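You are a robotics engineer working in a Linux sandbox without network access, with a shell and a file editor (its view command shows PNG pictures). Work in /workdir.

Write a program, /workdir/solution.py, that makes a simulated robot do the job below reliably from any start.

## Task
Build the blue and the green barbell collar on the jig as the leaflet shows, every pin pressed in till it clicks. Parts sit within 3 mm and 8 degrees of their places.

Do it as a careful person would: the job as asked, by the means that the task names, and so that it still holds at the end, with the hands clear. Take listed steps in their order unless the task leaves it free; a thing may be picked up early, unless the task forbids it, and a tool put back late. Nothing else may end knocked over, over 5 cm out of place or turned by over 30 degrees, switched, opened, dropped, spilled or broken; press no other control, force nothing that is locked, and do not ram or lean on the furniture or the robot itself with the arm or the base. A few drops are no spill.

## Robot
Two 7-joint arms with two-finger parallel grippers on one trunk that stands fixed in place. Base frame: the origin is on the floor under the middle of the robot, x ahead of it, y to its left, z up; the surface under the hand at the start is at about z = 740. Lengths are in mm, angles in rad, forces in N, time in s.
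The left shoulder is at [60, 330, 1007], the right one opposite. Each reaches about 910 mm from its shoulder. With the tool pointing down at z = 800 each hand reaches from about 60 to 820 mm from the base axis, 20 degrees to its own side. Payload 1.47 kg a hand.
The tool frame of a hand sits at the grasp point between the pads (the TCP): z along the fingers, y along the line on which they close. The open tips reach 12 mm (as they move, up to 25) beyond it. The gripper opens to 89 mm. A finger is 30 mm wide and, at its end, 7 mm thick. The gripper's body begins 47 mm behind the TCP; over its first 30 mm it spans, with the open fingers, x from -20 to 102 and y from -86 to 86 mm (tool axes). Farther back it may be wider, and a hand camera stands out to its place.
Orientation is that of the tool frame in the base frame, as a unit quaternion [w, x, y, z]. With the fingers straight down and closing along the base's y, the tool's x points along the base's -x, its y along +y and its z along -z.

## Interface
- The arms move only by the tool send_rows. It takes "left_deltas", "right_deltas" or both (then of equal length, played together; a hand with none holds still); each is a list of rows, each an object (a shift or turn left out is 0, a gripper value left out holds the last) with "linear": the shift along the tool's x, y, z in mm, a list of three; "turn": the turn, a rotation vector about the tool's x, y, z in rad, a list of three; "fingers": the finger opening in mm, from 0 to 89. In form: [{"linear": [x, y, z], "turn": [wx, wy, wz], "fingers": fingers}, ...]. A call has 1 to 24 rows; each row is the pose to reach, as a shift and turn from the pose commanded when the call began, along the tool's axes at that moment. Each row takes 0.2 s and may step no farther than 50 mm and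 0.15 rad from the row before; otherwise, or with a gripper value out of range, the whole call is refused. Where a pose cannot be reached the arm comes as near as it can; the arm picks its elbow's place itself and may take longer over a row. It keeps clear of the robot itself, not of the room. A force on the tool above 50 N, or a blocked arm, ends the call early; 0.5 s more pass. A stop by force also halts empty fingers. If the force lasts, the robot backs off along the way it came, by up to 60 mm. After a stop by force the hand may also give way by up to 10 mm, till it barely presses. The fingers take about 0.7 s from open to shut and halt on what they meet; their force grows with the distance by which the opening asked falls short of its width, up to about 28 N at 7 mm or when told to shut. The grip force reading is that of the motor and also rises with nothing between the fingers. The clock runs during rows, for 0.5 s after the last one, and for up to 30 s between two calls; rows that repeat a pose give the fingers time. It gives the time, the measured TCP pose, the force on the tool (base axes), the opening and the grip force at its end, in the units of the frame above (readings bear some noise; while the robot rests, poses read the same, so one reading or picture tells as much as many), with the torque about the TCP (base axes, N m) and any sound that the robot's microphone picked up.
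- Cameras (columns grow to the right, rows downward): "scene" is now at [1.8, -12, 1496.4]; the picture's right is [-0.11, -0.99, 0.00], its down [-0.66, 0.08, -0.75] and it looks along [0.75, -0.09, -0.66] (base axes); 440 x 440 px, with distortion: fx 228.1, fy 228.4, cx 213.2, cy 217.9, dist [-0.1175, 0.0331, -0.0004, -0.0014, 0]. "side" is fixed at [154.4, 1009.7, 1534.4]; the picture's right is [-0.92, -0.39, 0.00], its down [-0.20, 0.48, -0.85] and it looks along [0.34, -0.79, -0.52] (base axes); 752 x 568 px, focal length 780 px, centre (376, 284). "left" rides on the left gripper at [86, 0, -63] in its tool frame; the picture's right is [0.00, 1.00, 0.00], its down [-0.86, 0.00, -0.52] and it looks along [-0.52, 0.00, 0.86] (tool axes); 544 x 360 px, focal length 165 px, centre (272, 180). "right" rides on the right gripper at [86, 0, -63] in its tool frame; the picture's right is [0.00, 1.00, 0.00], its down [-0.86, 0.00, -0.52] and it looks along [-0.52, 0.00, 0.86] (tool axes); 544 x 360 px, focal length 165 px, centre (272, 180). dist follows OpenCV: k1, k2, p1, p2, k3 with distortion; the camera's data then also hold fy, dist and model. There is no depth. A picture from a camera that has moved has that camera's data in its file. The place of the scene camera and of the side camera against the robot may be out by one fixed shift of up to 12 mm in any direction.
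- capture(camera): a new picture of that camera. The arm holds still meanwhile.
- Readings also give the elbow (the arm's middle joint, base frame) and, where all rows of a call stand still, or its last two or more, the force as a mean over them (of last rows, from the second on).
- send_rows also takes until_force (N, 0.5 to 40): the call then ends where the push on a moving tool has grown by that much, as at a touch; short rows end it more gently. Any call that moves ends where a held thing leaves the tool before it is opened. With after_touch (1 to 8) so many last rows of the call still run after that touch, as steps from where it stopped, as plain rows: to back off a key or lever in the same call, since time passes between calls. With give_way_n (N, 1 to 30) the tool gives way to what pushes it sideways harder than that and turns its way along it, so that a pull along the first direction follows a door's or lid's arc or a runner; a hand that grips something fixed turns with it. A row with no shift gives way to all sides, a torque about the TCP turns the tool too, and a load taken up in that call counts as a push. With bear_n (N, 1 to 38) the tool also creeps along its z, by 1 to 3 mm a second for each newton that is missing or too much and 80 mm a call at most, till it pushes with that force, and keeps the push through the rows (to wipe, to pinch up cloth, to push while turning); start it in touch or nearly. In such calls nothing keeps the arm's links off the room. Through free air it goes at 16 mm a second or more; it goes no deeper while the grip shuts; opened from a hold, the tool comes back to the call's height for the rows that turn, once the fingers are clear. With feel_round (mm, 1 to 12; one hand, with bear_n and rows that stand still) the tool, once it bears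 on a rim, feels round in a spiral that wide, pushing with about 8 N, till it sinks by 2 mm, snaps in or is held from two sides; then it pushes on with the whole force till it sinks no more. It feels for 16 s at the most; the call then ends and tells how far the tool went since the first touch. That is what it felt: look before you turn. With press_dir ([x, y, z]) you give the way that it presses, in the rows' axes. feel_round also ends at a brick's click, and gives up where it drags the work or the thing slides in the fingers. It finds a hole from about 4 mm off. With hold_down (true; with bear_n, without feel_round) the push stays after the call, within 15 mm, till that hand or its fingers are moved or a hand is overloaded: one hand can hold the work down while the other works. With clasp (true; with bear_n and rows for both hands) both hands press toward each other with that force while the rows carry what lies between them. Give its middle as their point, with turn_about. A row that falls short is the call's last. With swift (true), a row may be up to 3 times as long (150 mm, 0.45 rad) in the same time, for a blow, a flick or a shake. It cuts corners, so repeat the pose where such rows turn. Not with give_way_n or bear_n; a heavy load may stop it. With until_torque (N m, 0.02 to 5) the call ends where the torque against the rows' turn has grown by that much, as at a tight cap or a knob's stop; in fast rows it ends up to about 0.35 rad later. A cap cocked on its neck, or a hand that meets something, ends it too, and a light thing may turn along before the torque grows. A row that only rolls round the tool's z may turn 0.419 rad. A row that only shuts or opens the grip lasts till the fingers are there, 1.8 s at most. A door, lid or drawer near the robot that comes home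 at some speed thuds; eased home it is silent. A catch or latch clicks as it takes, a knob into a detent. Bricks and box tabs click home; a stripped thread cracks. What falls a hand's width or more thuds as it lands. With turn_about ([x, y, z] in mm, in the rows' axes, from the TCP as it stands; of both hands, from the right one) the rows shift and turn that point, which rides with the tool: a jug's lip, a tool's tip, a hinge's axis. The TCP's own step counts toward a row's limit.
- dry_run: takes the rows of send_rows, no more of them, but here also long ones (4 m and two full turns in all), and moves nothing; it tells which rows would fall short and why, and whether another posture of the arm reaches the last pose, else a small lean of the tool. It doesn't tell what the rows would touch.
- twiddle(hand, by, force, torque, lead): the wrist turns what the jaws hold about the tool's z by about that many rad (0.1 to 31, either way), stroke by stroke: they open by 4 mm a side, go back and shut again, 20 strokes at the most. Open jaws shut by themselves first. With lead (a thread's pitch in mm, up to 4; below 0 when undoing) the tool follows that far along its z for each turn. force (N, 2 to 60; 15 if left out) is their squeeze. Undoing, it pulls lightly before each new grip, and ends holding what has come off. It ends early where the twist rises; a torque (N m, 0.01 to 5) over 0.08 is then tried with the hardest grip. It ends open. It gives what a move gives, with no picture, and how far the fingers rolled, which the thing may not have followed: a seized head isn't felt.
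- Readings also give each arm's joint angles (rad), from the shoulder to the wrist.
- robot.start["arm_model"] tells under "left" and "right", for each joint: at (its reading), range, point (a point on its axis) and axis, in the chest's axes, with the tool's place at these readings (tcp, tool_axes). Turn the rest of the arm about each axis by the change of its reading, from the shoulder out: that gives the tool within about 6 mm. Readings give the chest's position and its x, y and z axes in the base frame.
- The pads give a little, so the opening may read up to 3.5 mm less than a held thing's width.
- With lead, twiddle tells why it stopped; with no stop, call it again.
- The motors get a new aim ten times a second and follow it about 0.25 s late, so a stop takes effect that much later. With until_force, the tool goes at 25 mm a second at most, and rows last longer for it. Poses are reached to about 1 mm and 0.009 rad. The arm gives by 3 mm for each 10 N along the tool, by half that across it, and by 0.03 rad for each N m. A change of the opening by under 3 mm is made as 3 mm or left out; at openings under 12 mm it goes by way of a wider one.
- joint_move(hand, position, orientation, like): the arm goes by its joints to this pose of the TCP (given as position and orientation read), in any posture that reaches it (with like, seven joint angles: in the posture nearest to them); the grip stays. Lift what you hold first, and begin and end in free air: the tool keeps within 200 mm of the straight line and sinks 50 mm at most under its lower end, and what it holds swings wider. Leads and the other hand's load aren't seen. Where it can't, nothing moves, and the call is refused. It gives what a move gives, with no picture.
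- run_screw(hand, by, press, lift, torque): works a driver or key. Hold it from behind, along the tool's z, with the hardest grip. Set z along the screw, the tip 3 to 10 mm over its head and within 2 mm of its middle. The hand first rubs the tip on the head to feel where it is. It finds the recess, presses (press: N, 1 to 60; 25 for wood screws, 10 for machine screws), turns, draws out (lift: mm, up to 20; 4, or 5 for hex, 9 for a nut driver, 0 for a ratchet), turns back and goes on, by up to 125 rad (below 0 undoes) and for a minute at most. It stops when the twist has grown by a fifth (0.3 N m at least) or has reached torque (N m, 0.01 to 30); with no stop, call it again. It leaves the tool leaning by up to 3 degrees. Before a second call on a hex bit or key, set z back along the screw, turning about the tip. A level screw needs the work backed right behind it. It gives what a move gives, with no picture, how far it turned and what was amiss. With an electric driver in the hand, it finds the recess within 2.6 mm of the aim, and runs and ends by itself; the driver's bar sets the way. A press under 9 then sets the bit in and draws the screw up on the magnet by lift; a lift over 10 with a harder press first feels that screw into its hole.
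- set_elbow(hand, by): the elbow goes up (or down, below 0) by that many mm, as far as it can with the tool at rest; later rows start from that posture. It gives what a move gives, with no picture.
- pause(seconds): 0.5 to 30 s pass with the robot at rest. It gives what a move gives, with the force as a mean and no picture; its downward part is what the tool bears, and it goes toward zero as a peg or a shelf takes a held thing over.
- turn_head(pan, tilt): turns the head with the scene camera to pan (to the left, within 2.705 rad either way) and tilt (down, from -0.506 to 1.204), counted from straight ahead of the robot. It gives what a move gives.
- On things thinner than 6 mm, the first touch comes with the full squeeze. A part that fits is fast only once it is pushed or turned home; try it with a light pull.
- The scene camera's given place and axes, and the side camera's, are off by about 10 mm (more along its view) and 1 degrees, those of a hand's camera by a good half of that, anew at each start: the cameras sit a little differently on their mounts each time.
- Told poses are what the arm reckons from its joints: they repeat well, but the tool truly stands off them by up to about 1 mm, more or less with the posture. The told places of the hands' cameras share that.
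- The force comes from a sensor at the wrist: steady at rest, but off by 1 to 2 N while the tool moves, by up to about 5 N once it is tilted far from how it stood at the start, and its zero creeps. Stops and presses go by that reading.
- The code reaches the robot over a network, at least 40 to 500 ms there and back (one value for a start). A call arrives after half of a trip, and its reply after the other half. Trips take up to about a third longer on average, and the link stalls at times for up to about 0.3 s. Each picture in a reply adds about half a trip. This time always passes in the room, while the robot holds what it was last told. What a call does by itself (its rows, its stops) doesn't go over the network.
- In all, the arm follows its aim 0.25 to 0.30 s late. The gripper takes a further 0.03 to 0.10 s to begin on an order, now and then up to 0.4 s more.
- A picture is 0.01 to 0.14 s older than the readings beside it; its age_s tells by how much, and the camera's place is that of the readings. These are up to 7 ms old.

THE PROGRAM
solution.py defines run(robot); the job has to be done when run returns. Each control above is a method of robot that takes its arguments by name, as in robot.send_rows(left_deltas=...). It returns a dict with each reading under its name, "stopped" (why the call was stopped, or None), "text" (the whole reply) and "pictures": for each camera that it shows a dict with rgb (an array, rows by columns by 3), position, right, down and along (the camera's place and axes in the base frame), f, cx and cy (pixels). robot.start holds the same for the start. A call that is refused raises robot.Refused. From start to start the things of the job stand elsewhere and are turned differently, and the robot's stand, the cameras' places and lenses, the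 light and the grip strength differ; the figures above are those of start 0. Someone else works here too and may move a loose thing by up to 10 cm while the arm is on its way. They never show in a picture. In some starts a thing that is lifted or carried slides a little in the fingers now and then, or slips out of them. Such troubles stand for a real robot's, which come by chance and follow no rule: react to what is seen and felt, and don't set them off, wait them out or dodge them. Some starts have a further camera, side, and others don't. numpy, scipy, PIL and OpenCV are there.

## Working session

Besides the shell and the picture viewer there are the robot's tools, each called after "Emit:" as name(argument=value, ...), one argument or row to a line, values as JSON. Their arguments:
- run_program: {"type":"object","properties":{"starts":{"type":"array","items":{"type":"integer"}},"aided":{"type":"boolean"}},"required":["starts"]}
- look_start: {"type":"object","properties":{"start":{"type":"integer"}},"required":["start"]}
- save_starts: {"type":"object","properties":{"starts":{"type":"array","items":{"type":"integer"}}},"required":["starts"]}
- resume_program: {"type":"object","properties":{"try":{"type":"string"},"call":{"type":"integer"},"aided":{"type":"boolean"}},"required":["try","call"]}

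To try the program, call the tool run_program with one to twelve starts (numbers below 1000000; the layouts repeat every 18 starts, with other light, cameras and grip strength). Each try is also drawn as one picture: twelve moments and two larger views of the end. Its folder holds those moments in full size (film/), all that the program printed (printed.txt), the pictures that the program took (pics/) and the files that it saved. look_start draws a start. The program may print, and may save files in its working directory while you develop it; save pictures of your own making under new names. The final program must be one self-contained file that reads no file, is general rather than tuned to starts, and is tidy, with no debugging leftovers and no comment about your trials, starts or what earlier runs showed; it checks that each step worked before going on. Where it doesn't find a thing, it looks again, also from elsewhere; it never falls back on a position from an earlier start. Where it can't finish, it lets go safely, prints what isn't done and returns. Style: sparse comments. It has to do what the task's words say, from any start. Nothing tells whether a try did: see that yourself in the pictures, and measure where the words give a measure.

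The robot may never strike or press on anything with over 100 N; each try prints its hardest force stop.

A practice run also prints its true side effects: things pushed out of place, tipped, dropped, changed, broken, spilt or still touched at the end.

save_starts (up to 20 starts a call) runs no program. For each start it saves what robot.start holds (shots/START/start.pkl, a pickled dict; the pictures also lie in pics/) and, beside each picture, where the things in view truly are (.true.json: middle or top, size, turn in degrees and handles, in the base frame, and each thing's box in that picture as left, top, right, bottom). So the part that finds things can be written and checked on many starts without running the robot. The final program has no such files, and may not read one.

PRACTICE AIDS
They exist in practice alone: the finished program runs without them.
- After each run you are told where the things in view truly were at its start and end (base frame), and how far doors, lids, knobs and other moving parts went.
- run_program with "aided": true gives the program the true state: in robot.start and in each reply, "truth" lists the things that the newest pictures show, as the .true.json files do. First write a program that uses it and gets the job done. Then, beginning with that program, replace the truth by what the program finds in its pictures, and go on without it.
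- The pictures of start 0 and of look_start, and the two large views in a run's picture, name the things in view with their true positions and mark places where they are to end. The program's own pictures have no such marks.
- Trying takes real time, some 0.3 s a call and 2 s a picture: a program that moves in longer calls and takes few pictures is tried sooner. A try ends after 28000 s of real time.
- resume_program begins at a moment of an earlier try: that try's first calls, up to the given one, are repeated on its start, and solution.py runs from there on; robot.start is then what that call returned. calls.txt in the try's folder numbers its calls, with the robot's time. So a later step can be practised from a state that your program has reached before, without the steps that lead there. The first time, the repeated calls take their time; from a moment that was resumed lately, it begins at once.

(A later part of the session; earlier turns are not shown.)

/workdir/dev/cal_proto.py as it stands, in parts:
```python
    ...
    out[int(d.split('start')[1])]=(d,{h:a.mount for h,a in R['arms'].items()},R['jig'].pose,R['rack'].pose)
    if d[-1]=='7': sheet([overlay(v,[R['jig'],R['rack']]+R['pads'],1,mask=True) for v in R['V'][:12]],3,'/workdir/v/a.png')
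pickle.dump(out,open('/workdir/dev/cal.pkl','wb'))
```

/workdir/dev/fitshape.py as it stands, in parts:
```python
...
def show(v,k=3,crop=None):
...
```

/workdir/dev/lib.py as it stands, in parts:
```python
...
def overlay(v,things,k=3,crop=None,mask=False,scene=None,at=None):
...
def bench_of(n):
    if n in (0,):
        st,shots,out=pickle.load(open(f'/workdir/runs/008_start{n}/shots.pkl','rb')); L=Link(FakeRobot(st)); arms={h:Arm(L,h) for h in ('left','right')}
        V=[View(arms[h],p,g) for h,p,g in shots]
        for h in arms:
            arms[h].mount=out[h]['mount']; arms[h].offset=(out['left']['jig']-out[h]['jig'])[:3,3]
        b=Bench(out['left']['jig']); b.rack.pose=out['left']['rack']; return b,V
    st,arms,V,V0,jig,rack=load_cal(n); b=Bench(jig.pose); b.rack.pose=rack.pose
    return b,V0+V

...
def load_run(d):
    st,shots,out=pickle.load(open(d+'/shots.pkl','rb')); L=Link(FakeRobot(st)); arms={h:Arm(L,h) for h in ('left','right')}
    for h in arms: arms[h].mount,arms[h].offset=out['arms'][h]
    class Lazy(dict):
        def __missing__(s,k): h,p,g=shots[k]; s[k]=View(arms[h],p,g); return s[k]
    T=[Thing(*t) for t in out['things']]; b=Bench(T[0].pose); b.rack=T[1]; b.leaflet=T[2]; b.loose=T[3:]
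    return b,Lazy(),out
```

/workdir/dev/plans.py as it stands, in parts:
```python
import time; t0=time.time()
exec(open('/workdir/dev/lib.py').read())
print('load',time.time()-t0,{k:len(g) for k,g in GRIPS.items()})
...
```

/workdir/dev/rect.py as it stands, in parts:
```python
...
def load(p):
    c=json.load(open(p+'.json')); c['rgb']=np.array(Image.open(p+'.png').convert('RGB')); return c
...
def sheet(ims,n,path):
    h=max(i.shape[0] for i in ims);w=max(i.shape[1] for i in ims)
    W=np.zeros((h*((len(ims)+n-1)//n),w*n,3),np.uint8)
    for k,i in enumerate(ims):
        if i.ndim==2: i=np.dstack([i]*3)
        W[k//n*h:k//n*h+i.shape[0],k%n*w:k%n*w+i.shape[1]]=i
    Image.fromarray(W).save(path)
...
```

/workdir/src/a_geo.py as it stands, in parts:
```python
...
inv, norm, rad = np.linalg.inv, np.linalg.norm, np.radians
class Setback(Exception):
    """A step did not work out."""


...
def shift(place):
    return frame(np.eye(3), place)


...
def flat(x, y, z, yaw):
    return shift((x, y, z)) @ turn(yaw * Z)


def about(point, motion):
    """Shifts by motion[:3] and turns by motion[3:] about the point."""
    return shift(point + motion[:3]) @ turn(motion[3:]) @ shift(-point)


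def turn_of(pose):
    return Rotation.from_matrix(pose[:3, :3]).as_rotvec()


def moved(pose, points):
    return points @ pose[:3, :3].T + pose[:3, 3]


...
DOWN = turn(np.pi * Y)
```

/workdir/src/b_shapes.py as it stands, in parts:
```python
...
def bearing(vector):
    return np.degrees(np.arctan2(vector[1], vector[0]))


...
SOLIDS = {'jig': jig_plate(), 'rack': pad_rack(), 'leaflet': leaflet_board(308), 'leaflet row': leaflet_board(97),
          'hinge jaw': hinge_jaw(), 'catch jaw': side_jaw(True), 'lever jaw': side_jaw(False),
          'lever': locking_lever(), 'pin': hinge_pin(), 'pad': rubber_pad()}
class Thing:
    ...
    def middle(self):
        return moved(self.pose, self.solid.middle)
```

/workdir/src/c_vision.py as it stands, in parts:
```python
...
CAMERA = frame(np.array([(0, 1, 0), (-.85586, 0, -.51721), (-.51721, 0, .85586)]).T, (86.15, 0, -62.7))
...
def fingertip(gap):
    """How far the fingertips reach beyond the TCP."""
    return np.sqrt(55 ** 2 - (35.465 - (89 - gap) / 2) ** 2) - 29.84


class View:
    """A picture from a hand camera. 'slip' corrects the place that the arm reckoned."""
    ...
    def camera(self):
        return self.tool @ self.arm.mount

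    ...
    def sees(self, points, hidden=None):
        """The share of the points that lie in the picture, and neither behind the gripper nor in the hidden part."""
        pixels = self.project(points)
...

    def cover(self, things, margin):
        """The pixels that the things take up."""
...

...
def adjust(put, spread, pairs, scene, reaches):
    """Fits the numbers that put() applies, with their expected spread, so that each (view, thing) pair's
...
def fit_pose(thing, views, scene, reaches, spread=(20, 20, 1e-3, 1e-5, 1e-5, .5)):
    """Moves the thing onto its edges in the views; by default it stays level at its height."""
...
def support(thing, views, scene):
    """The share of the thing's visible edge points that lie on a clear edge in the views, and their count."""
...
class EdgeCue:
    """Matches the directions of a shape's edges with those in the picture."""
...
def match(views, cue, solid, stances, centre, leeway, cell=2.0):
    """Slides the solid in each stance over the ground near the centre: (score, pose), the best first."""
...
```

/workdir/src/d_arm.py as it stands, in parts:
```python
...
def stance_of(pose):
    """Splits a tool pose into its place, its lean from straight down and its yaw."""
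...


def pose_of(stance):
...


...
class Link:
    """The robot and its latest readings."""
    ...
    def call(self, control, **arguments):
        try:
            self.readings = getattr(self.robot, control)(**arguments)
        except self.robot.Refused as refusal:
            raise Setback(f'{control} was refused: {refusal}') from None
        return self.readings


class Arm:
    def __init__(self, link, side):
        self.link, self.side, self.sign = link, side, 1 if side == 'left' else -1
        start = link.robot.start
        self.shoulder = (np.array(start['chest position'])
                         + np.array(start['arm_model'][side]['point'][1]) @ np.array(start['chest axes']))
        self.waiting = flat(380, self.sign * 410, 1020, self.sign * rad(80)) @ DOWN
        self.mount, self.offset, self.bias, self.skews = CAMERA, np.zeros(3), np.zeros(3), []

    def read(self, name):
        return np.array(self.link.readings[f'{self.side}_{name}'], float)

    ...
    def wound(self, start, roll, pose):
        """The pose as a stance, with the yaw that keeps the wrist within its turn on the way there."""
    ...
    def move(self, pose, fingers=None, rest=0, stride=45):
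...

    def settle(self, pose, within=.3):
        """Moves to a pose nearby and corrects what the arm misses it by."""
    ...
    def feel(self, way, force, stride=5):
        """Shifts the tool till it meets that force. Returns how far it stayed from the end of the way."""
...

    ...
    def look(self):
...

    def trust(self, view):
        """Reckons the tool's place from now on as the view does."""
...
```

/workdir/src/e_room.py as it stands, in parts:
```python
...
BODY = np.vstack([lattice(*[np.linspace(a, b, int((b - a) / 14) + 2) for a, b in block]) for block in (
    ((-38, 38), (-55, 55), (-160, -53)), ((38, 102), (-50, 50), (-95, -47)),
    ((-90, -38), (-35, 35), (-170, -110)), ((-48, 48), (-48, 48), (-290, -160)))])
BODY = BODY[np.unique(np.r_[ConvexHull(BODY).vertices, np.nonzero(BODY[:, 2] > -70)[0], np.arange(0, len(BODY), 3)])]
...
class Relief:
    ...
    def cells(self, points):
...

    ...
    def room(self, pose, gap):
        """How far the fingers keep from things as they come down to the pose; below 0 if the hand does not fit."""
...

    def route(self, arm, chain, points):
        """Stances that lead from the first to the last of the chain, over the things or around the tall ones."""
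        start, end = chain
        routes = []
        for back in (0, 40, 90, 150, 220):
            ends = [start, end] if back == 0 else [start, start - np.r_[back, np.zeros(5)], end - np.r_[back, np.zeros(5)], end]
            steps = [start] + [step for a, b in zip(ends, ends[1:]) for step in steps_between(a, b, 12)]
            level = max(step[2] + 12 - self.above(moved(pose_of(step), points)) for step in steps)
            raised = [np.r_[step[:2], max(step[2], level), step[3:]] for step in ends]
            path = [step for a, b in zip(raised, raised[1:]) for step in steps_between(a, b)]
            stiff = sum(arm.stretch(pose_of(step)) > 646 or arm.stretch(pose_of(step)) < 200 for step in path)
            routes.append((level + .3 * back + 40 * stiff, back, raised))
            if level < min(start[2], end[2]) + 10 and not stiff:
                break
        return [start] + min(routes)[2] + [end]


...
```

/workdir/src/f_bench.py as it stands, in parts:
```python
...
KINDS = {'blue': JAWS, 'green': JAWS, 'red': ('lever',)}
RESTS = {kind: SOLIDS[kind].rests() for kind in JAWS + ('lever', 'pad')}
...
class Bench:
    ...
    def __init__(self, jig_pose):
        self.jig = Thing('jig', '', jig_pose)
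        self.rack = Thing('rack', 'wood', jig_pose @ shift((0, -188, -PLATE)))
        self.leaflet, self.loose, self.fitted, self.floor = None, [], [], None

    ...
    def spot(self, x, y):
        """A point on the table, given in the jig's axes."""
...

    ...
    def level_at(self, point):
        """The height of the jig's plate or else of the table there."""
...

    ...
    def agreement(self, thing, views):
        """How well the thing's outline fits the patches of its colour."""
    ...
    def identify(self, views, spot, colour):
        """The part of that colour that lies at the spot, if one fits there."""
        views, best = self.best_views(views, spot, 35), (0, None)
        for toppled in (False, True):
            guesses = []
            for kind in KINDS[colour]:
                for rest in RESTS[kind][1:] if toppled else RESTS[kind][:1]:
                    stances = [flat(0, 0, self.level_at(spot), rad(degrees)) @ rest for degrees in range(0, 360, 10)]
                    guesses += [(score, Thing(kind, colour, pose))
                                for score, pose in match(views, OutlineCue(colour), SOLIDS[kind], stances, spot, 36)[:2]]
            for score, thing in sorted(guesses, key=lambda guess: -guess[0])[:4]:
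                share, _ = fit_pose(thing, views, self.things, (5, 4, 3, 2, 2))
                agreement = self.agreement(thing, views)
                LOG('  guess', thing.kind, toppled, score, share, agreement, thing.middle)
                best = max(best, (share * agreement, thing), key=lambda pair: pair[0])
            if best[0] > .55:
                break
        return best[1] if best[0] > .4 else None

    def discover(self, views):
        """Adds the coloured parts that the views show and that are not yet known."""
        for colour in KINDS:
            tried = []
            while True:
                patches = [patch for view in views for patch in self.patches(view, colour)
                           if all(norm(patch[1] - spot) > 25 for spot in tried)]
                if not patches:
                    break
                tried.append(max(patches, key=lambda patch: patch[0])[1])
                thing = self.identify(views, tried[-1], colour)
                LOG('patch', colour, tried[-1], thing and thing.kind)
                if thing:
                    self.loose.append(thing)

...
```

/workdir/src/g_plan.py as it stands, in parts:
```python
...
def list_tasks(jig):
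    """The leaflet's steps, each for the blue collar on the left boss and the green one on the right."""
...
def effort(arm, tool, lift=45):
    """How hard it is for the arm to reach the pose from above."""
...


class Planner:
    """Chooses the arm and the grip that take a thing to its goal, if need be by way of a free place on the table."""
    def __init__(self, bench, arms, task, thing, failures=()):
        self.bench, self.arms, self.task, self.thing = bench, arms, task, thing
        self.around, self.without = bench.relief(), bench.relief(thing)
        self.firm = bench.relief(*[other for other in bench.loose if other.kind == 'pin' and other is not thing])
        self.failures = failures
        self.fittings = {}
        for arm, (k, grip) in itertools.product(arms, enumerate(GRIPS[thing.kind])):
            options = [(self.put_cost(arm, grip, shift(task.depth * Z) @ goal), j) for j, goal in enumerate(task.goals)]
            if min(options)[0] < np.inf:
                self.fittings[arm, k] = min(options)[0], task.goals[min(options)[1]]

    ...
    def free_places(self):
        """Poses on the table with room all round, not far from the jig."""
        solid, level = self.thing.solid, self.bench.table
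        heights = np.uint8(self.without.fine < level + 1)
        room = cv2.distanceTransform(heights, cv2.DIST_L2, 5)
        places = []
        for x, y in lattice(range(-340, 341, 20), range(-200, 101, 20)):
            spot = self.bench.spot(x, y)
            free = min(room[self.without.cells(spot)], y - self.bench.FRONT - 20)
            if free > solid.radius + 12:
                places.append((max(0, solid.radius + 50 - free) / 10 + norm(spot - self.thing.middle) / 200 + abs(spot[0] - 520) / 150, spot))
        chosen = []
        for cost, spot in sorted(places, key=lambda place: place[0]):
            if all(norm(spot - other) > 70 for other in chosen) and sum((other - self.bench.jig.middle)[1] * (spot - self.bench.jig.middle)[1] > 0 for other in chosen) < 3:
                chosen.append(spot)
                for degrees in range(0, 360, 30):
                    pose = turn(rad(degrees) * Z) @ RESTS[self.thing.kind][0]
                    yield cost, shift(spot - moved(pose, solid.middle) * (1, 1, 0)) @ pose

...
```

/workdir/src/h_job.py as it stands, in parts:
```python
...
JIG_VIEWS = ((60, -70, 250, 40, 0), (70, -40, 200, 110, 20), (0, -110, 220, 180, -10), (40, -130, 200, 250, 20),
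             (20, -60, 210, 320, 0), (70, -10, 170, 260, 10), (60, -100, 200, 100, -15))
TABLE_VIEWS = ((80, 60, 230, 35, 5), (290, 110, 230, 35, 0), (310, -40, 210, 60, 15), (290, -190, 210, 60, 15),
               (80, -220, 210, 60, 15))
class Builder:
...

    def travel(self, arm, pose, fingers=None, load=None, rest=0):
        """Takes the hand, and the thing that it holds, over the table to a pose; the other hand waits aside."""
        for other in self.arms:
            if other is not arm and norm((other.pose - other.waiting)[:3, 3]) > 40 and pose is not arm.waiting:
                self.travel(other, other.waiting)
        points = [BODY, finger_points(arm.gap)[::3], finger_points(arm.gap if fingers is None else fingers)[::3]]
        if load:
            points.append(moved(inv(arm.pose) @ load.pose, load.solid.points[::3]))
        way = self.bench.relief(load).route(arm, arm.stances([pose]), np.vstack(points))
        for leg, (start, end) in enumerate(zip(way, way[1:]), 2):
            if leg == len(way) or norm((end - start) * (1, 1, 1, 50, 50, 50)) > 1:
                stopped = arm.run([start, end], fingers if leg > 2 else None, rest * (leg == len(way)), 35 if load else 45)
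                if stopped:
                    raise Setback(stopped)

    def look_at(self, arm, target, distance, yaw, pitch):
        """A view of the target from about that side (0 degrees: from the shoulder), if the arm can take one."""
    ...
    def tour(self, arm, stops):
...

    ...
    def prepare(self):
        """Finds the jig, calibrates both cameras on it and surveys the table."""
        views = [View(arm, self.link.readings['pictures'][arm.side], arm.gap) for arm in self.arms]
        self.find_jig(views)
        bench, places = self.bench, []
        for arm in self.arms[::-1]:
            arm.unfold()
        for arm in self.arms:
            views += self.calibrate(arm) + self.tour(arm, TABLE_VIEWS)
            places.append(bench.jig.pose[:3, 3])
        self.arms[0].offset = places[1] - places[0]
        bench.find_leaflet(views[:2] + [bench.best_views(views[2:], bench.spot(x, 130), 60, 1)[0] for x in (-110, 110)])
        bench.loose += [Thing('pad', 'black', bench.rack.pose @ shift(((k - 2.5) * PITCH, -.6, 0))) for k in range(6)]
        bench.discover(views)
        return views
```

```bash
cd /workdir && rm -f .gitignore && python - <<'E'
s=open('src/e_room.py').read()
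s=s.replace('''            level = max(step[2] + 12 - self.above(moved(pose_of(step), points)) for step in steps)
''','''            clouds = [moved(pose_of(step), points) for step in steps]
            level = max(step[2] + 10 - min(self.above(cloud), cloud[:, 2].min() - floor) for step, cloud in zip(steps, clouds))
''')
s=s.replace('''    def route(self, arm, chain, points):
        """Stances that lead from the first to the last of the chain, over the things or around the tall ones."""''','''    def route(self, arm, chain, points, floor):
        """Stances from the first to the last of the chain that keep the points above the floor and clear of things."""''')
open('src/e_room.py','w').write(s)

s=open('src/f_bench.py').read()
s=s.replace("self.leaflet, self.loose, self.fitted, self.floor = None, [], [], None","self.leaflet, self.loose, self.fitted, self.hints, self.floor = None, [], [], [], None")
s=s.replace("                LOG('  guess', thing.kind, toppled, score, share, agreement, thing.middle)\n","")
s=s.replace("LOG('patch', colour, tried[-1], thing and thing.kind)","LOG('patch', colour, tried[-1], thing and (thing.kind, thing.pose[2, 2].round(1)))")
s+='''
    def identify_pin(self, views, spot):
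        """The pin that lies at the spot in these close views, if there is one."""
        stances = [flat(0, 0, self.level_at(spot), rad(degrees)) @ RESTS['pin'][0] for degrees in range(0, 360, 8)]
        found = match(views, EdgeCue(), SOLIDS['pin'], stances, spot, 24, 1)
        reverse = [guess for guess in found if guess[1][:3, 2] @ found[0][1][:3, 2] < -.8]
        guesses = []
        for score, pose in found[:2] + reverse[:1]:
            pin = Thing('pin', 'steel', pose)
            fit_pose(pin, views, self.things, (3, 2, 2), (2, 2, 1e-3, 1e-5, 1e-5, .1))
            guesses.append((score + support(pin, views, self.things)[0], pin))
        worth, pin = max(guesses, key=lambda guess: guess[0])
        LOG('pin', spot, [round(guess[0], 2) for guess in guesses], pin.middle, SHOW(views[0], [pin], 'pin'))
        apart = all(norm(pin.middle - other.middle) > 7 for other in self.loose)
        return pin if worth > .62 and apart else None

    def refresh(self, view):
        """Forgets the coloured parts that have left their places in the view, and adds those that have turned up."""
        for thing in [thing for thing in self.loose if thing.colour in KINDS]:
            hidden = view.cover([other for other in self.things[1:] if other is not thing and other.middle[2] > thing.middle[2] - 8], 0)
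            if norm(thing.middle - view.camera[:3, 3]) < 300 and view.sees(moved(thing.pose, thing.solid.skin[::9]), hidden) > .6:
                if self.agreement(thing, [view]) < .3:
                    LOG('gone', thing.kind, thing.middle, self.agreement(thing, [view]), SHOW(view, [thing], 'gone'))
                    self.loose.remove(thing)
        self.discover([view])

    def anchor(self, view, load):
        """Corrects the view's place by what it shows of the jig and of the parts on it."""
        def put(slip):
            view.slip = slip.copy()
        near = [thing for thing in self.fitted if thing.colour in KINDS and norm(thing.middle - view.camera[:3, 3]) < 220]
        return adjust(put, (1.5, 1.5, 1), [(view, thing) for thing in [self.jig] + near], self.things + load, (4, 3, 2, 2))
'''
open('src/f_bench.py','w').write(s)

s=open('src/g_plan.py').read()
s=s.replace('''        self.firm = bench.relief(*[other for other in bench.loose if other.kind == 'pin' and other is not thing])
''','''        pins = [other for other in bench.loose if other.kind == 'pin' and other is not thing]
        self.firm = bench.relief(*pins) if pins else self.around
''')
s=s.replace('''            free = min(room[self.without.cells(spot)], y - self.bench.FRONT - 20)
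''','''            free = min(room[self.without.cells(spot)], y - self.bench.FRONT - 20,
                       *[norm(spot - hint) - 25 for hint in self.bench.hints])
''')
open('src/g_plan.py','w').write(s)

s=open('src/d_arm.py').read()
s=s.replace('''        self.mount, self.offset, self.bias, self.skews = CAMERA, np.zeros(3), np.zeros(3), []
''','''        self.mount, self.offset, self.bias, self.skews = CAMERA, np.zeros(3), np.zeros(3), []
        self.load, self.held = None, None
''')
s=s.replace('''        return self.readings


class Arm''','''        return self.readings

    @property
    def clicked(self):
        return 'click' in self.readings['text'].lower()


class Arm''')
open('src/d_arm.py','w').write(s)

s=open('src/h_job.py').read()
s=s.replace("def travel(self, arm, pose, fingers=None, load=None, rest=0):","def travel(self, arm, pose, fingers=None, rest=0):")
s=s.replace('''        if load:
            points.append(moved(inv(arm.pose) @ load.pose, load.solid.points[::3]))
        way = self.bench.relief(load).route(arm, arm.stances([pose]), np.vstack(points))''','''        if arm.load:
            points.append(moved(arm.held, arm.load.solid.points[::3]))
        way = self.bench.relief().route(arm, arm.stances([pose]), np.vstack(points), self.bench.table + 36)''')
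s=s.replace("35 if load else 45","35 if arm.load else 45")
s=s.replace('''        bench.discover(views)
        return views
''','''        bench.discover(views)
        bench.hints = [spot for clearness, spot in bench.glints(views)[:8] if clearness > .55]
''')
s+='''
    # ------------------------------------------------------------ finding a part

    def nearest_arm(self, point):
        return min(self.arms, key=lambda arm: norm(point - arm.shoulder) + 60 * (norm((arm.pose - arm.waiting)[:3, 3]) < 40))

    def close_up(self, spot):
        """Looks closely at a place where a pin may lie, and notes the pins there."""
        bench, arm = self.bench, self.nearest_arm(spot)
        views = [view for yaw in (60, 170) for view in self.look_at(arm, spot, 100, yaw, 0)]
        bench.loose = [thing for thing in bench.loose if thing.kind != 'pin' or norm(thing.middle - spot) > 15]
        others = [hint for hint in bench.hints if norm(hint - spot) < 55]
        bench.hints = [hint for hint in bench.hints if norm(hint - spot) >= 55]
        for place in [spot] + others if views else []:
            if all(norm(thing.middle - place) > 22 for thing in bench.loose if thing.kind == 'pin'):
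                pin = bench.identify_pin(views, place)
                bench.loose += [pin] if pin else []

    def search(self, task, round_):
        """Looks for the task's part: first near where one was last, then all over the table, then from other sides."""
        bench = self.bench
        if round_ == 0 and self.last is not None:
            arm = self.nearest_arm(self.last)
            views = [view for yaw in (50, 180, 300) for view in self.look_at(arm, np.r_[self.last[:2], bench.table], 230, yaw, 0)]
        else:
            stops = [(x, y, distance, yaw + 120 * (round_ > 1), pitch) for x, y, distance, yaw, pitch in TABLE_VIEWS + JIG_VIEWS[1:4]]
            views = [view for arm in sorted(self.arms, key=lambda arm: -norm(arm.pose - arm.waiting)) for view in self.tour(arm, stops)]
        bench.discover(views)
        if task.kind == 'pin':
            glints = bench.glints(views)[:8] + bench.glints(views, True)[:3 * (round_ != 1)]
            LOG('glints', [(round(float(c), 2), spot[:2].round()) for c, spot in glints])
            bench.hints = [spot for clearness, spot in glints if clearness > .55 - .1 * round_]

    def find(self, task):
        bench = self.bench
        for round_ in range(4):
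            while task.kind == 'pin' and bench.hints and not any(thing.kind == 'pin' for thing in bench.loose):
                self.close_up(bench.hints.pop(0))
            things = [thing for thing in bench.loose if (thing.kind, thing.colour) == (task.kind, task.colour)]
            if things:
                return min(things, key=lambda thing: norm(thing.middle - task.goals[0][:3, 3]))
            if round_ < 3:
                self.search(task, round_)
        raise Deadlock('its part is nowhere to be seen')

    # ------------------------------------------------------------ taking and putting

    def relocate(self, view, thing):
        """Fits a loose thing to the view from above it."""
        bench = self.bench
        if thing.kind == 'pad':
            share, count = fit_pose(thing, [view], bench.things, (4, 3, 2, 2), (1.5, 1.5, 1e-3, 1e-5, 1e-5, .02))
            there = share > .4
        else:
            share, count = fit_pose(thing, [view], bench.things, (5, 4, 3, 2, 2), (3, 3, 1e-3, 1e-5, 1e-5, .1))
            there = share > .45 and bench.agreement(thing, [view]) > .5
        LOG('relocate', thing.kind, share, count, thing.middle, SHOW(view, [thing], 'pick'))
        if not there:
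            bench.loose.remove(thing)
        bench.refresh(view)
        if thing not in bench.loose:
            raise Setback(f'the {thing.kind} is no longer where it was')

    def pick(self, plan, thing):
        arm, grip, bench = plan.arm, plan.grip, self.bench
        lift = 25 if thing.kind == 'pin' else 45
        self.travel(arm, shift(lift * Z) @ thing.pose @ grip.tool, plan.opening, rest=2)
        if thing.kind != 'pin':
            self.relocate(arm.look(), thing)
        tool = thing.pose @ grip.tool
        self.failures.append(tool)
        if bench.relief(*[other for other in bench.loose if other.kind == 'pin']).room(tool, plan.opening) < 0:
            raise Setback('the fingers have no room')
        arm.settle(shift(min(lift, 30) * Z) @ tool, .6)
        arm.feel((tool - arm.pose)[:3, 3] + 8 * Z, 5)
        arm.settle(shift(8 * Z) @ tool, .4)
        short = arm.feel(-8 * Z if thing.kind != 'pin' else -11 * Z, 4, 2.5) - 3 * (thing.kind == 'pin')
        if short > 2.5:
            raise Setback(f'the fingers met something above the {thing.kind}')
        if thing.kind == 'pin':
            arm.move(shift(.3 * Z) @ arm.pose)
        gap = arm.grip(0)
        LOG('grip', thing.kind, 'short', short, 'gap', gap, 'width', grip.width, 'miss', (arm.pose - tool)[:3, 3], arm.read('force'))
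        bench.loose.remove(thing)
        if not -4 < gap - grip.width < 2.5:
            arm.grip(plan.opening)
            raise Setback(f'the fingers did not get the {thing.kind}')
        self.failures.pop()
        arm.load, arm.held = thing, inv(grip.tool)
        self.width = gap
        arm.move(shift(20 * Z) @ arm.pose, stride=12)

    def check_hold(self, arm):
        if abs(arm.gap - self.width) > 3:
            raise Setback(f'the {arm.load.kind} has slipped')

    def inspect(self, arm):
        """Sees where the hand is over the jig and how the thing sits in the fingers."""
        self.check_hold(arm)
        thing, held, view = arm.load, arm.held, arm.look()
        thing.pose = view.tool @ held
        anchored = self.bench.anchor(view, [thing])
        arm.trust(view)

        def put(motion):
            arm.held = about(18 * Z, motion) @ held
            thing.pose = view.tool @ arm.held
        spread = (2, .7, 1.5, .02, .05, .04) if thing.colour in KINDS else (.7, .5, .7, .01, .02, .01)
        share, count = adjust(put, spread, [(view, thing)], self.bench.things, (5, 4, 3, 2, 2))
        change = arm.held @ inv(held)
        LOG('inspect', thing.kind, 'anchor %.2f %d' % anchored, view.slip, 'held %.2f %d' % (share, count), moved(change, 18 * Z) - 18 * Z, np.degrees(turn_of(change)), SHOW(view, [thing, self.bench.jig] + self.bench.fitted, 'held'))

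    def release(self, arm):
        thing = arm.load
        thing.pose = arm.pose @ arm.held
        arm.load = None
        arm.grip(self.width + 9)
        arm.feel(20 * Z, 8)
        arm.move(shift(35 * Z) @ arm.pose, rest=2)
        return thing

    def put_down(self, arm, pose):
        self.travel(arm, shift(12 * Z) @ pose @ inv(arm.held))
        self.check_hold(arm)
        short = arm.feel(-16 * Z, 4, 2.5)
        LOG('put down', short - 4)
        thing = self.release(arm)
        thing.pose = pose
        self.bench.loose.append(thing)
        if thing.kind == 'pin':
            self.close_up(thing.middle)

    def lower(self, arm, goal, force):
        """Brings the held thing down to the pose, feeling its way. Returns by how much it stays above."""
        arm.feel((goal @ inv(arm.held) - arm.pose)[:3, 3], force, 3.5)
        return (arm.pose @ arm.held - goal)[2, 3]

    def seat(self, arm, task, goal):
        """Sets a jaw or a lever on its pegs or its lug."""
        hover = shift(task.aside + task.hover * Z) @ goal
        self.travel(arm, hover @ inv(arm.held), rest=2)
        self.inspect(arm)
        arm.settle(hover @ inv(arm.held))
        above = self.lower(arm, shift(task.aside + 9 * Z) @ goal, 5)
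        if above > 2:
            raise Setback('it met something on the way down')
        arm.settle(shift(9 * Z) @ goal @ inv(arm.held))
        above = self.lower(arm, shift(-3 * Z) @ goal, 7) - 3
        LOG('seat', above, (inv(goal) @ arm.pose @ arm.held)[:3, 3], arm.read('force'), self.link.clicked)
        if above > 2:
            raise Setback('it does not go down into its place')
        thing = self.release(arm)
        view = arm.look()
        thing.pose = goal
        self.bench.anchor(view, [thing])
        share, count = fit_pose(thing, [view], self.bench.things, (4, 3, 2, 2), (2, 2, 1, .01, .01, .05))
        off = inv(goal) @ thing.pose
        LOG('placed', share, count, thing.middle - moved(goal, thing.solid.middle), np.degrees(turn_of(off)), SHOW(view, [thing], 'placed'))
        thing.pose = goal
        self.bench.fitted.append(thing)

    def start(self, arm, task, goal):
        """Starts a pin in its hole or a pad in its dovetail."""
        hover = shift(task.hover * Z) @ goal
        self.travel(arm, hover @ inv(arm.held), rest=2)
        self.inspect(arm)
        arm.settle(shift(-3 * Z) @ hover @ inv(arm.held))
        above = self.lower(arm, shift(task.depth * Z) @ goal, 6)
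        LOG('start', above, (inv(goal) @ arm.pose @ arm.held)[:3, 3], arm.read('force'))
        if above > 5:
            raise Setback('it does not find its way in')
        thing = self.release(arm)
        LOG('started', SHOW(arm.look(), [thing], 'started'))
        self.bench.fitted.append(thing)
        return thing

    def press(self, arm, thing, goal, force):
        """Pushes the started thing home with the shut fingertips."""
        top = moved(goal, np.array([0, 1.5 * (thing.kind == 'pad'), thing.solid.high[2]])) + fingertip(0) * Z
        high = thing.pose[2, 3] - goal[2, 3] + 6
        yaws = range(0, 360, 15) if thing.kind == 'pin' else bearing(goal[:3, 0]) + np.array([0, 180])
        options = [(effort(hand, flat(*top, rad(yaw)) @ DOWN) + (hand is not arm) + norm(hand.wound(stance_of(hand.pose), hand.read('joint angles')[6], flat(*top, rad(yaw)) @ DOWN)[5] - stance_of(hand.pose)[5]) / 5, hand, flat(*top, rad(yaw)) @ DOWN)
                   for hand in self.arms for yaw in yaws]
        relief = self.bench.relief(thing)
        _, arm, pose = min((option for option in options if relief.above(moved(option[2], BODY)) > 6), key=lambda option: option[0])
        self.travel(arm, shift(high * Z) @ pose, 0)
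        arm.settle(shift(high * Z) @ pose, .6)
        arm.feel(-(high + 2) * Z, 5)
        LOG('touch', (arm.pose - pose)[:3, 3], self.link.clicked)
        arm.feel(-((arm.pose - pose)[2, 3] + force * .4) * Z, force, 2)
        LOG('press', (arm.pose - pose)[:3, 3], arm.read('force'), self.link.clicked, [line for line in self.link.readings['text'].splitlines() if 'sound' in line or 'stop' in line or 'click' in line])
        arm.move(shift(30 * Z) @ arm.pose, rest=1)
        thing.pose = goal
        LOG('pressed', SHOW(arm.look(), [thing], 'pressed'))

    def recover(self):
        for arm in self.arms:
            if arm.load and abs(arm.gap - self.width) > 3:
                self.last, arm.load = arm.pose[:3, 3], None
            if arm.pose[2, 3] < self.bench.table + 110:
                arm.feel(40 * Z, 15)

    def carry_out(self, task):
        plan = None
        for _ in range(8):
            try:
                if not any(arm.load for arm in self.arms):
                    thing = self.find(task)
                    self.last = thing.middle
                    plan = Planner(self.bench, self.arms, task, thing, self.failures).plan()
                    if plan is None:
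                        raise Deadlock('no grip reaches its part')
                    LOG('PLAN', task.name, plan.arm.side, plan.cost, plan.final, 'opening', plan.opening, 'lean', np.degrees(np.arccos(-(thing.pose @ plan.grip.tool)[2, 2])), np.degrees(np.arccos(-(plan.goal @ plan.grip.tool)[2, 2])))
                    self.pick(plan, thing)
                if not plan.final:
                    self.put_down(plan.arm, plan.goal)
                elif task.depth:
                    self.press(plan.arm, self.start(plan.arm, task, plan.goal), plan.goal, 38 if task.kind == 'pin' else 20)
                    return
                else:
                    self.seat(plan.arm, task, plan.goal)
                    return
            except Setback as setback:
                LOG('SETBACK', setback)
                self.recover()
        raise Deadlock('it went wrong too often')

    def build(self):
        self.prepare()
        for task in list_tasks(self.bench.jig):
            self.last, self.failures = None, []
            if task.name == 'blue left pin':
                self.search(task, 1)
            self.carry_out(task)
        for arm in self.arms:
            self.travel(arm, arm.waiting, 89)


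def run(robot):
    Builder(robot).build()
'''
open('src/h_job.py','w').write(s)
s=open('src/a_geo.py').read()
s=s.replace('''    """A step did not work out."""
''','''    """A step did not work out, but may be tried again."""


class Deadlock(Exception):
    """The job cannot go on."""
''')
open('src/a_geo.py','w').write(s)
E
cat > dev/log.py <<'E'
import pickle, time, traceback
np.set_printoptions(suppress=True, linewidth=200, precision=1)
_log = open('log.txt', 'w'); _t0 = time.time(); _shots = []; _links = []; _shows = []; _builders = []
def LOG(*a):
    print('%4.0f #%d' % (_links[-1].readings['clock'] if _links else 0, _links[-1].count if _links else 0), *[round(float(x), 2) if isinstance(x, (float, np.floating)) else x for x in a], file=_log, flush=True)
def SHOW(view, things, tag):
    _shows.append((view.number, view.slip.copy(), [(t.kind, t.colour, t.pose.copy()) for t in things], tag)); return 'S%d' % (len(_shows) - 1)
_li, _lc = Link.__init__, Link.call
def _init(self, robot): _li(self, robot); _links.append(self); self.count = 0
def _call(self, control, **k):
    self.count += 1; r = _lc(self, control, **k)
    extra = [l for l in r['text'].splitlines() if not l.startswith(('left_', 'right_', 'clock', 'chest', 'head pan')) and 'as was asked' not in l and l.strip()]
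    if extra: LOG('   >', ' | '.join(extra)[:300])
    return r
Link.__init__, Link.call = _init, _call
_vi = View.__init__
def _view(self, arm, picture, gap):
    _vi(self, arm, picture, gap); self.number = len(_shots); _shots.append((arm.side, picture, gap))
    if self.number > 1: arm.link.count += 1
View.__init__ = _view
_bi = Builder.__init__
def _binit(self, robot): _bi(self, robot); _builders.append(self)
Builder.__init__ = _binit
_run = run
def run(robot):
    try: _run(robot)
    except Exception as e:
        LOG(traceback.format_exc()); print('FAILED', repr(e)[:100])
    b = _builders[-1]; LOG('END real', time.time() - _t0)
    out = {'arms': {a.side: (a.mount, a.offset) for a in b.arms}, 'things': [(t.kind, t.colour, t.pose) for t in b.bench.things], 'shows': _shows}
    pickle.dump((robot.start, _shots, out), open('shots.pkl', 'wb'))
E
cat > dev/show.py <<'E'
# python dev/show.py RUNDIR sel [crop] ; sel = comma list of S numbers, ranges a-b or tags
exec(open('/workdir/dev/lib.py').read())
d=glob.glob('/workdir/runs/'+sys.argv[1]+'*')[0]; b,V,out=load_run(d); S=out['shows']; crop=int(sys.argv[3]) if len(sys.argv)>3 else 400; zoom=float(sys.argv[4]) if len(sys.argv)>4 else 2; ks=[]
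for w in sys.argv[2].split(','):
    ks+=[k for k,s in enumerate(S) if s[3]==w] if w.isalpha() else list(range(int(w.split('-')[0]),int(w.split('-')[-1])+1))
ims=[]
for k in ks:
    n,slip,T,tag=S[k]; v=V[n]; v.slip=slip; T=[Thing(*t) for t in T]
    im=overlay(v,T if not os.environ.get('BARE') else [],zoom,crop or None,at=T[0].middle).copy(); cv2.putText(im,'S%d %s %s'%(k,tag,T[0].kind),(3,14),0,.5,(255,0,255),1); ims.append(im)
sheet(ims,max(1,min(len(ims),1600//ims[0].shape[1])),'/workdir/v/a.png')
E
python dev/build.py dev/log.py
```

```text
1530 lines
```

Emit:
run_program(
  starts=[4,15],
)

```text
start 4: the program ran to its end; ended at 477 s after 303 calls; force stops 0; side effects: none; picture: runs/010_start4/film.png
truly, at the start (base frame, mm): hinge jaw middle [639.0, 221.0, 760.0], turned 88.0 degrees; catch jaw middle [471.0, 181.0, 760.0], turned -73.0 degrees; lever jaw middle [636.0, 320.0, 760.0], turned 88.0 degrees; locking lever middle [421.0, 305.0, 750.0], turned 35.0 degrees; rubber pad middle [387.0, 62.0, 760.0], turned 0.0 degrees; rubber pad middle [387.0, 16.0, 760.0], turned 0.0 degrees; rubber pad middle [387.0, -30.0, 760.0], turned 0.0 degrees; hinge jaw middle [657.0, -130.0, 760.0], turned 72.0 degrees; catch jaw middle [604.0, -238.0, 760.0], turned -80.0 degrees; lever jaw middle [468.0, -336.0, 760.0], turned 7.0 degrees; locking lever middle [306.0, -357.0, 750.0], turned 105.0 degrees; rubber pad middle [387.0, -76.0, 760.0], turned 0.0 degrees; rubber pad middle [387.0, -122.0, 760.0], turned 0.0 degrees; rubber pad middle [387.0, -168.0, 760.0], turned 0.0 degrees; hinge pin middle [668.0, -35.0, 745.0], turned -31.0 degrees; hinge pin middle [356.0, 144.0, 745.0], turned -165.0 degrees
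truly, at the end (base frame, mm): hinge jaw middle [601.0, 18.0, 770.0], turned -90.0 degrees; catch jaw middle [562.0, 41.0, 770.0], turned -90.0 degrees; lever jaw middle [562.0, -7.0, 770.0], turned -90.0 degrees; locking lever middle [421.0, 305.0, 750.0], turned 35.0 degrees; rubber pad middle [387.0, 62.0, 760.0], turned 0.0 degrees; rubber pad middle [387.0, 16.0, 760.0], turned 0.0 degrees; rubber pad middle [387.0, -30.0, 760.0], turned 0.0 degrees; hinge jaw middle [601.0, -123.0, 770.0], turned -90.0 degrees; catch jaw middle [562.0, -100.0, 770.0], turned -90.0 degrees; lever jaw middle [563.0, -146.0, 770.0], turned -90.0 degrees; locking lever middle [306.0, -357.0, 750.0], turned 105.0 degrees; rubber pad middle [387.0, -76.0, 760.0], turned 0.0 degrees; rubber pad middle [387.0, -122.0, 760.0], turned 0.0 degrees; rubber pad middle [387.0, -168.0, 760.0], turned 0.0 degrees; hinge pin middle [668.0, -35.0, 745.0], turned -31.0 degrees; hinge pin middle [356.0, 144.0, 745.0], turned -165.0 degrees
FAILED Setback('the arm fell short')

start 15: the program ran to its end; ended at 919 s after 631 calls; force stops 0; side effects: none; picture: runs/010_start15/film.png
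truly, at the start (base frame, mm): hinge jaw middle [645.0, 310.0, 760.0], turned -80.0 degrees; catch jaw middle [598.0, 211.0, 760.0], turned 114.0 degrees; lever jaw middle [539.0, 339.0, 760.0], turned -95.0 degrees; locking lever middle [383.0, 360.0, 750.0], turned -42.0 degrees; rubber pad middle [387.0, 112.0, 760.0], turned 0.0 degrees; rubber pad middle [387.0, 66.0, 760.0], turned 0.0 degrees; rubber pad middle [387.0, 20.0, 760.0], turned 0.0 degrees; hinge jaw middle [456.0, -215.0, 760.0], turned -110.0 degrees; catch jaw middle [639.0, -176.0, 760.0], turned 91.0 degrees; lever jaw middle [537.0, -279.0, 760.0], turned -156.0 degrees; locking lever middle [380.0, -345.0, 750.0], turned 144.0 degrees; rubber pad middle [387.0, -26.0, 760.0], turned 0.0 degrees; rubber pad middle [387.0, -72.0, 760.0], turned 0.0 degrees; rubber pad middle [387.0, -118.0, 760.0], turned 0.0 degrees; hinge pin middle [335.0, 26.0, 745.0], turned 24.0 degrees; hinge pin middle [504.0, 198.0, 745.0], turned 57.0 degrees
truly, at the end (base frame, mm): hinge jaw middle [602.0, 68.0, 771.0], turned -90.0 degrees; catch jaw middle [563.0, 91.0, 771.0], turned -90.0 degrees; lever jaw middle [563.0, 43.0, 773.0], turned -87.0 degrees; locking lever middle [540.0, 86.0, 782.0], turned -88.0 degrees; rubber pad middle [387.0, 112.0, 760.0], turned 0.0 degrees; rubber pad middle [387.0, 66.0, 760.0], turned 0.0 degrees; rubber pad middle [387.0, 20.0, 760.0], turned 0.0 degrees; hinge jaw middle [601.0, -73.0, 770.0], turned -90.0 degrees; catch jaw middle [563.0, -50.0, 770.0], turned -90.0 degrees; lever jaw middle [563.0, -96.0, 770.0], turned -90.0 degrees; locking lever middle [540.0, -56.0, 780.0], turned -93.0 degrees; rubber pad middle [387.0, -26.0, 760.0], turned 0.0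 degrees; rubber pad middle [387.0, -72.0, 760.0], turned 0.0 degrees; rubber pad middle [387.0, -118.0, 760.0], turned 0.0 degrees; hinge pin middle [598.0, 31.0, 779.0], turned -89.0 degrees; hinge pin middle [597.0, -37.0, 778.0], turned -81.0 degrees
FAILED Deadlock('no grip reaches its part')
```

```bash
cd /workdir && wc -l src/* dev/* && ls runs | tail -20
```

```text
    82 src/a_geo.py
   214 src/b_shapes.py
   268 src/c_vision.py
   164 src/d_arm.py
    73 src/e_room.py
   172 src/f_bench.py
   174 src/g_plan.py
   350 src/h_job.py
    42 dev/base.py
     5 dev/build.py
     2 dev/cal.pkl
    40 dev/cal_proto.py
    17 dev/e1.py
    31 dev/e2.py
    31 dev/e3.py
    32 dev/e4.py
    12 dev/e5.py
    12 dev/e6.py
    35 dev/f1.py
    23 dev/f2.py
    57 dev/f3.py
    59 dev/f4.py
   145 dev/fitshape.py
    70 dev/lib.py
    31 dev/log.py
    41 dev/par1.pkl
   110 dev/par3.pkl
   112 dev/par4.pkl
    11 dev/parts.pkl
    26 dev/plans.py
    31 dev/rect.py
    10 dev/show.py
  2482 total
002_start2
003_start0
004_start0
005_start0
006_start1
007_start13
007_start5
007_start7
007_start9
008_start0
008_start1
009_start18
009_start22
009_start26
009_start27
009_start28
009_start31
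010_start15
010_start4
```

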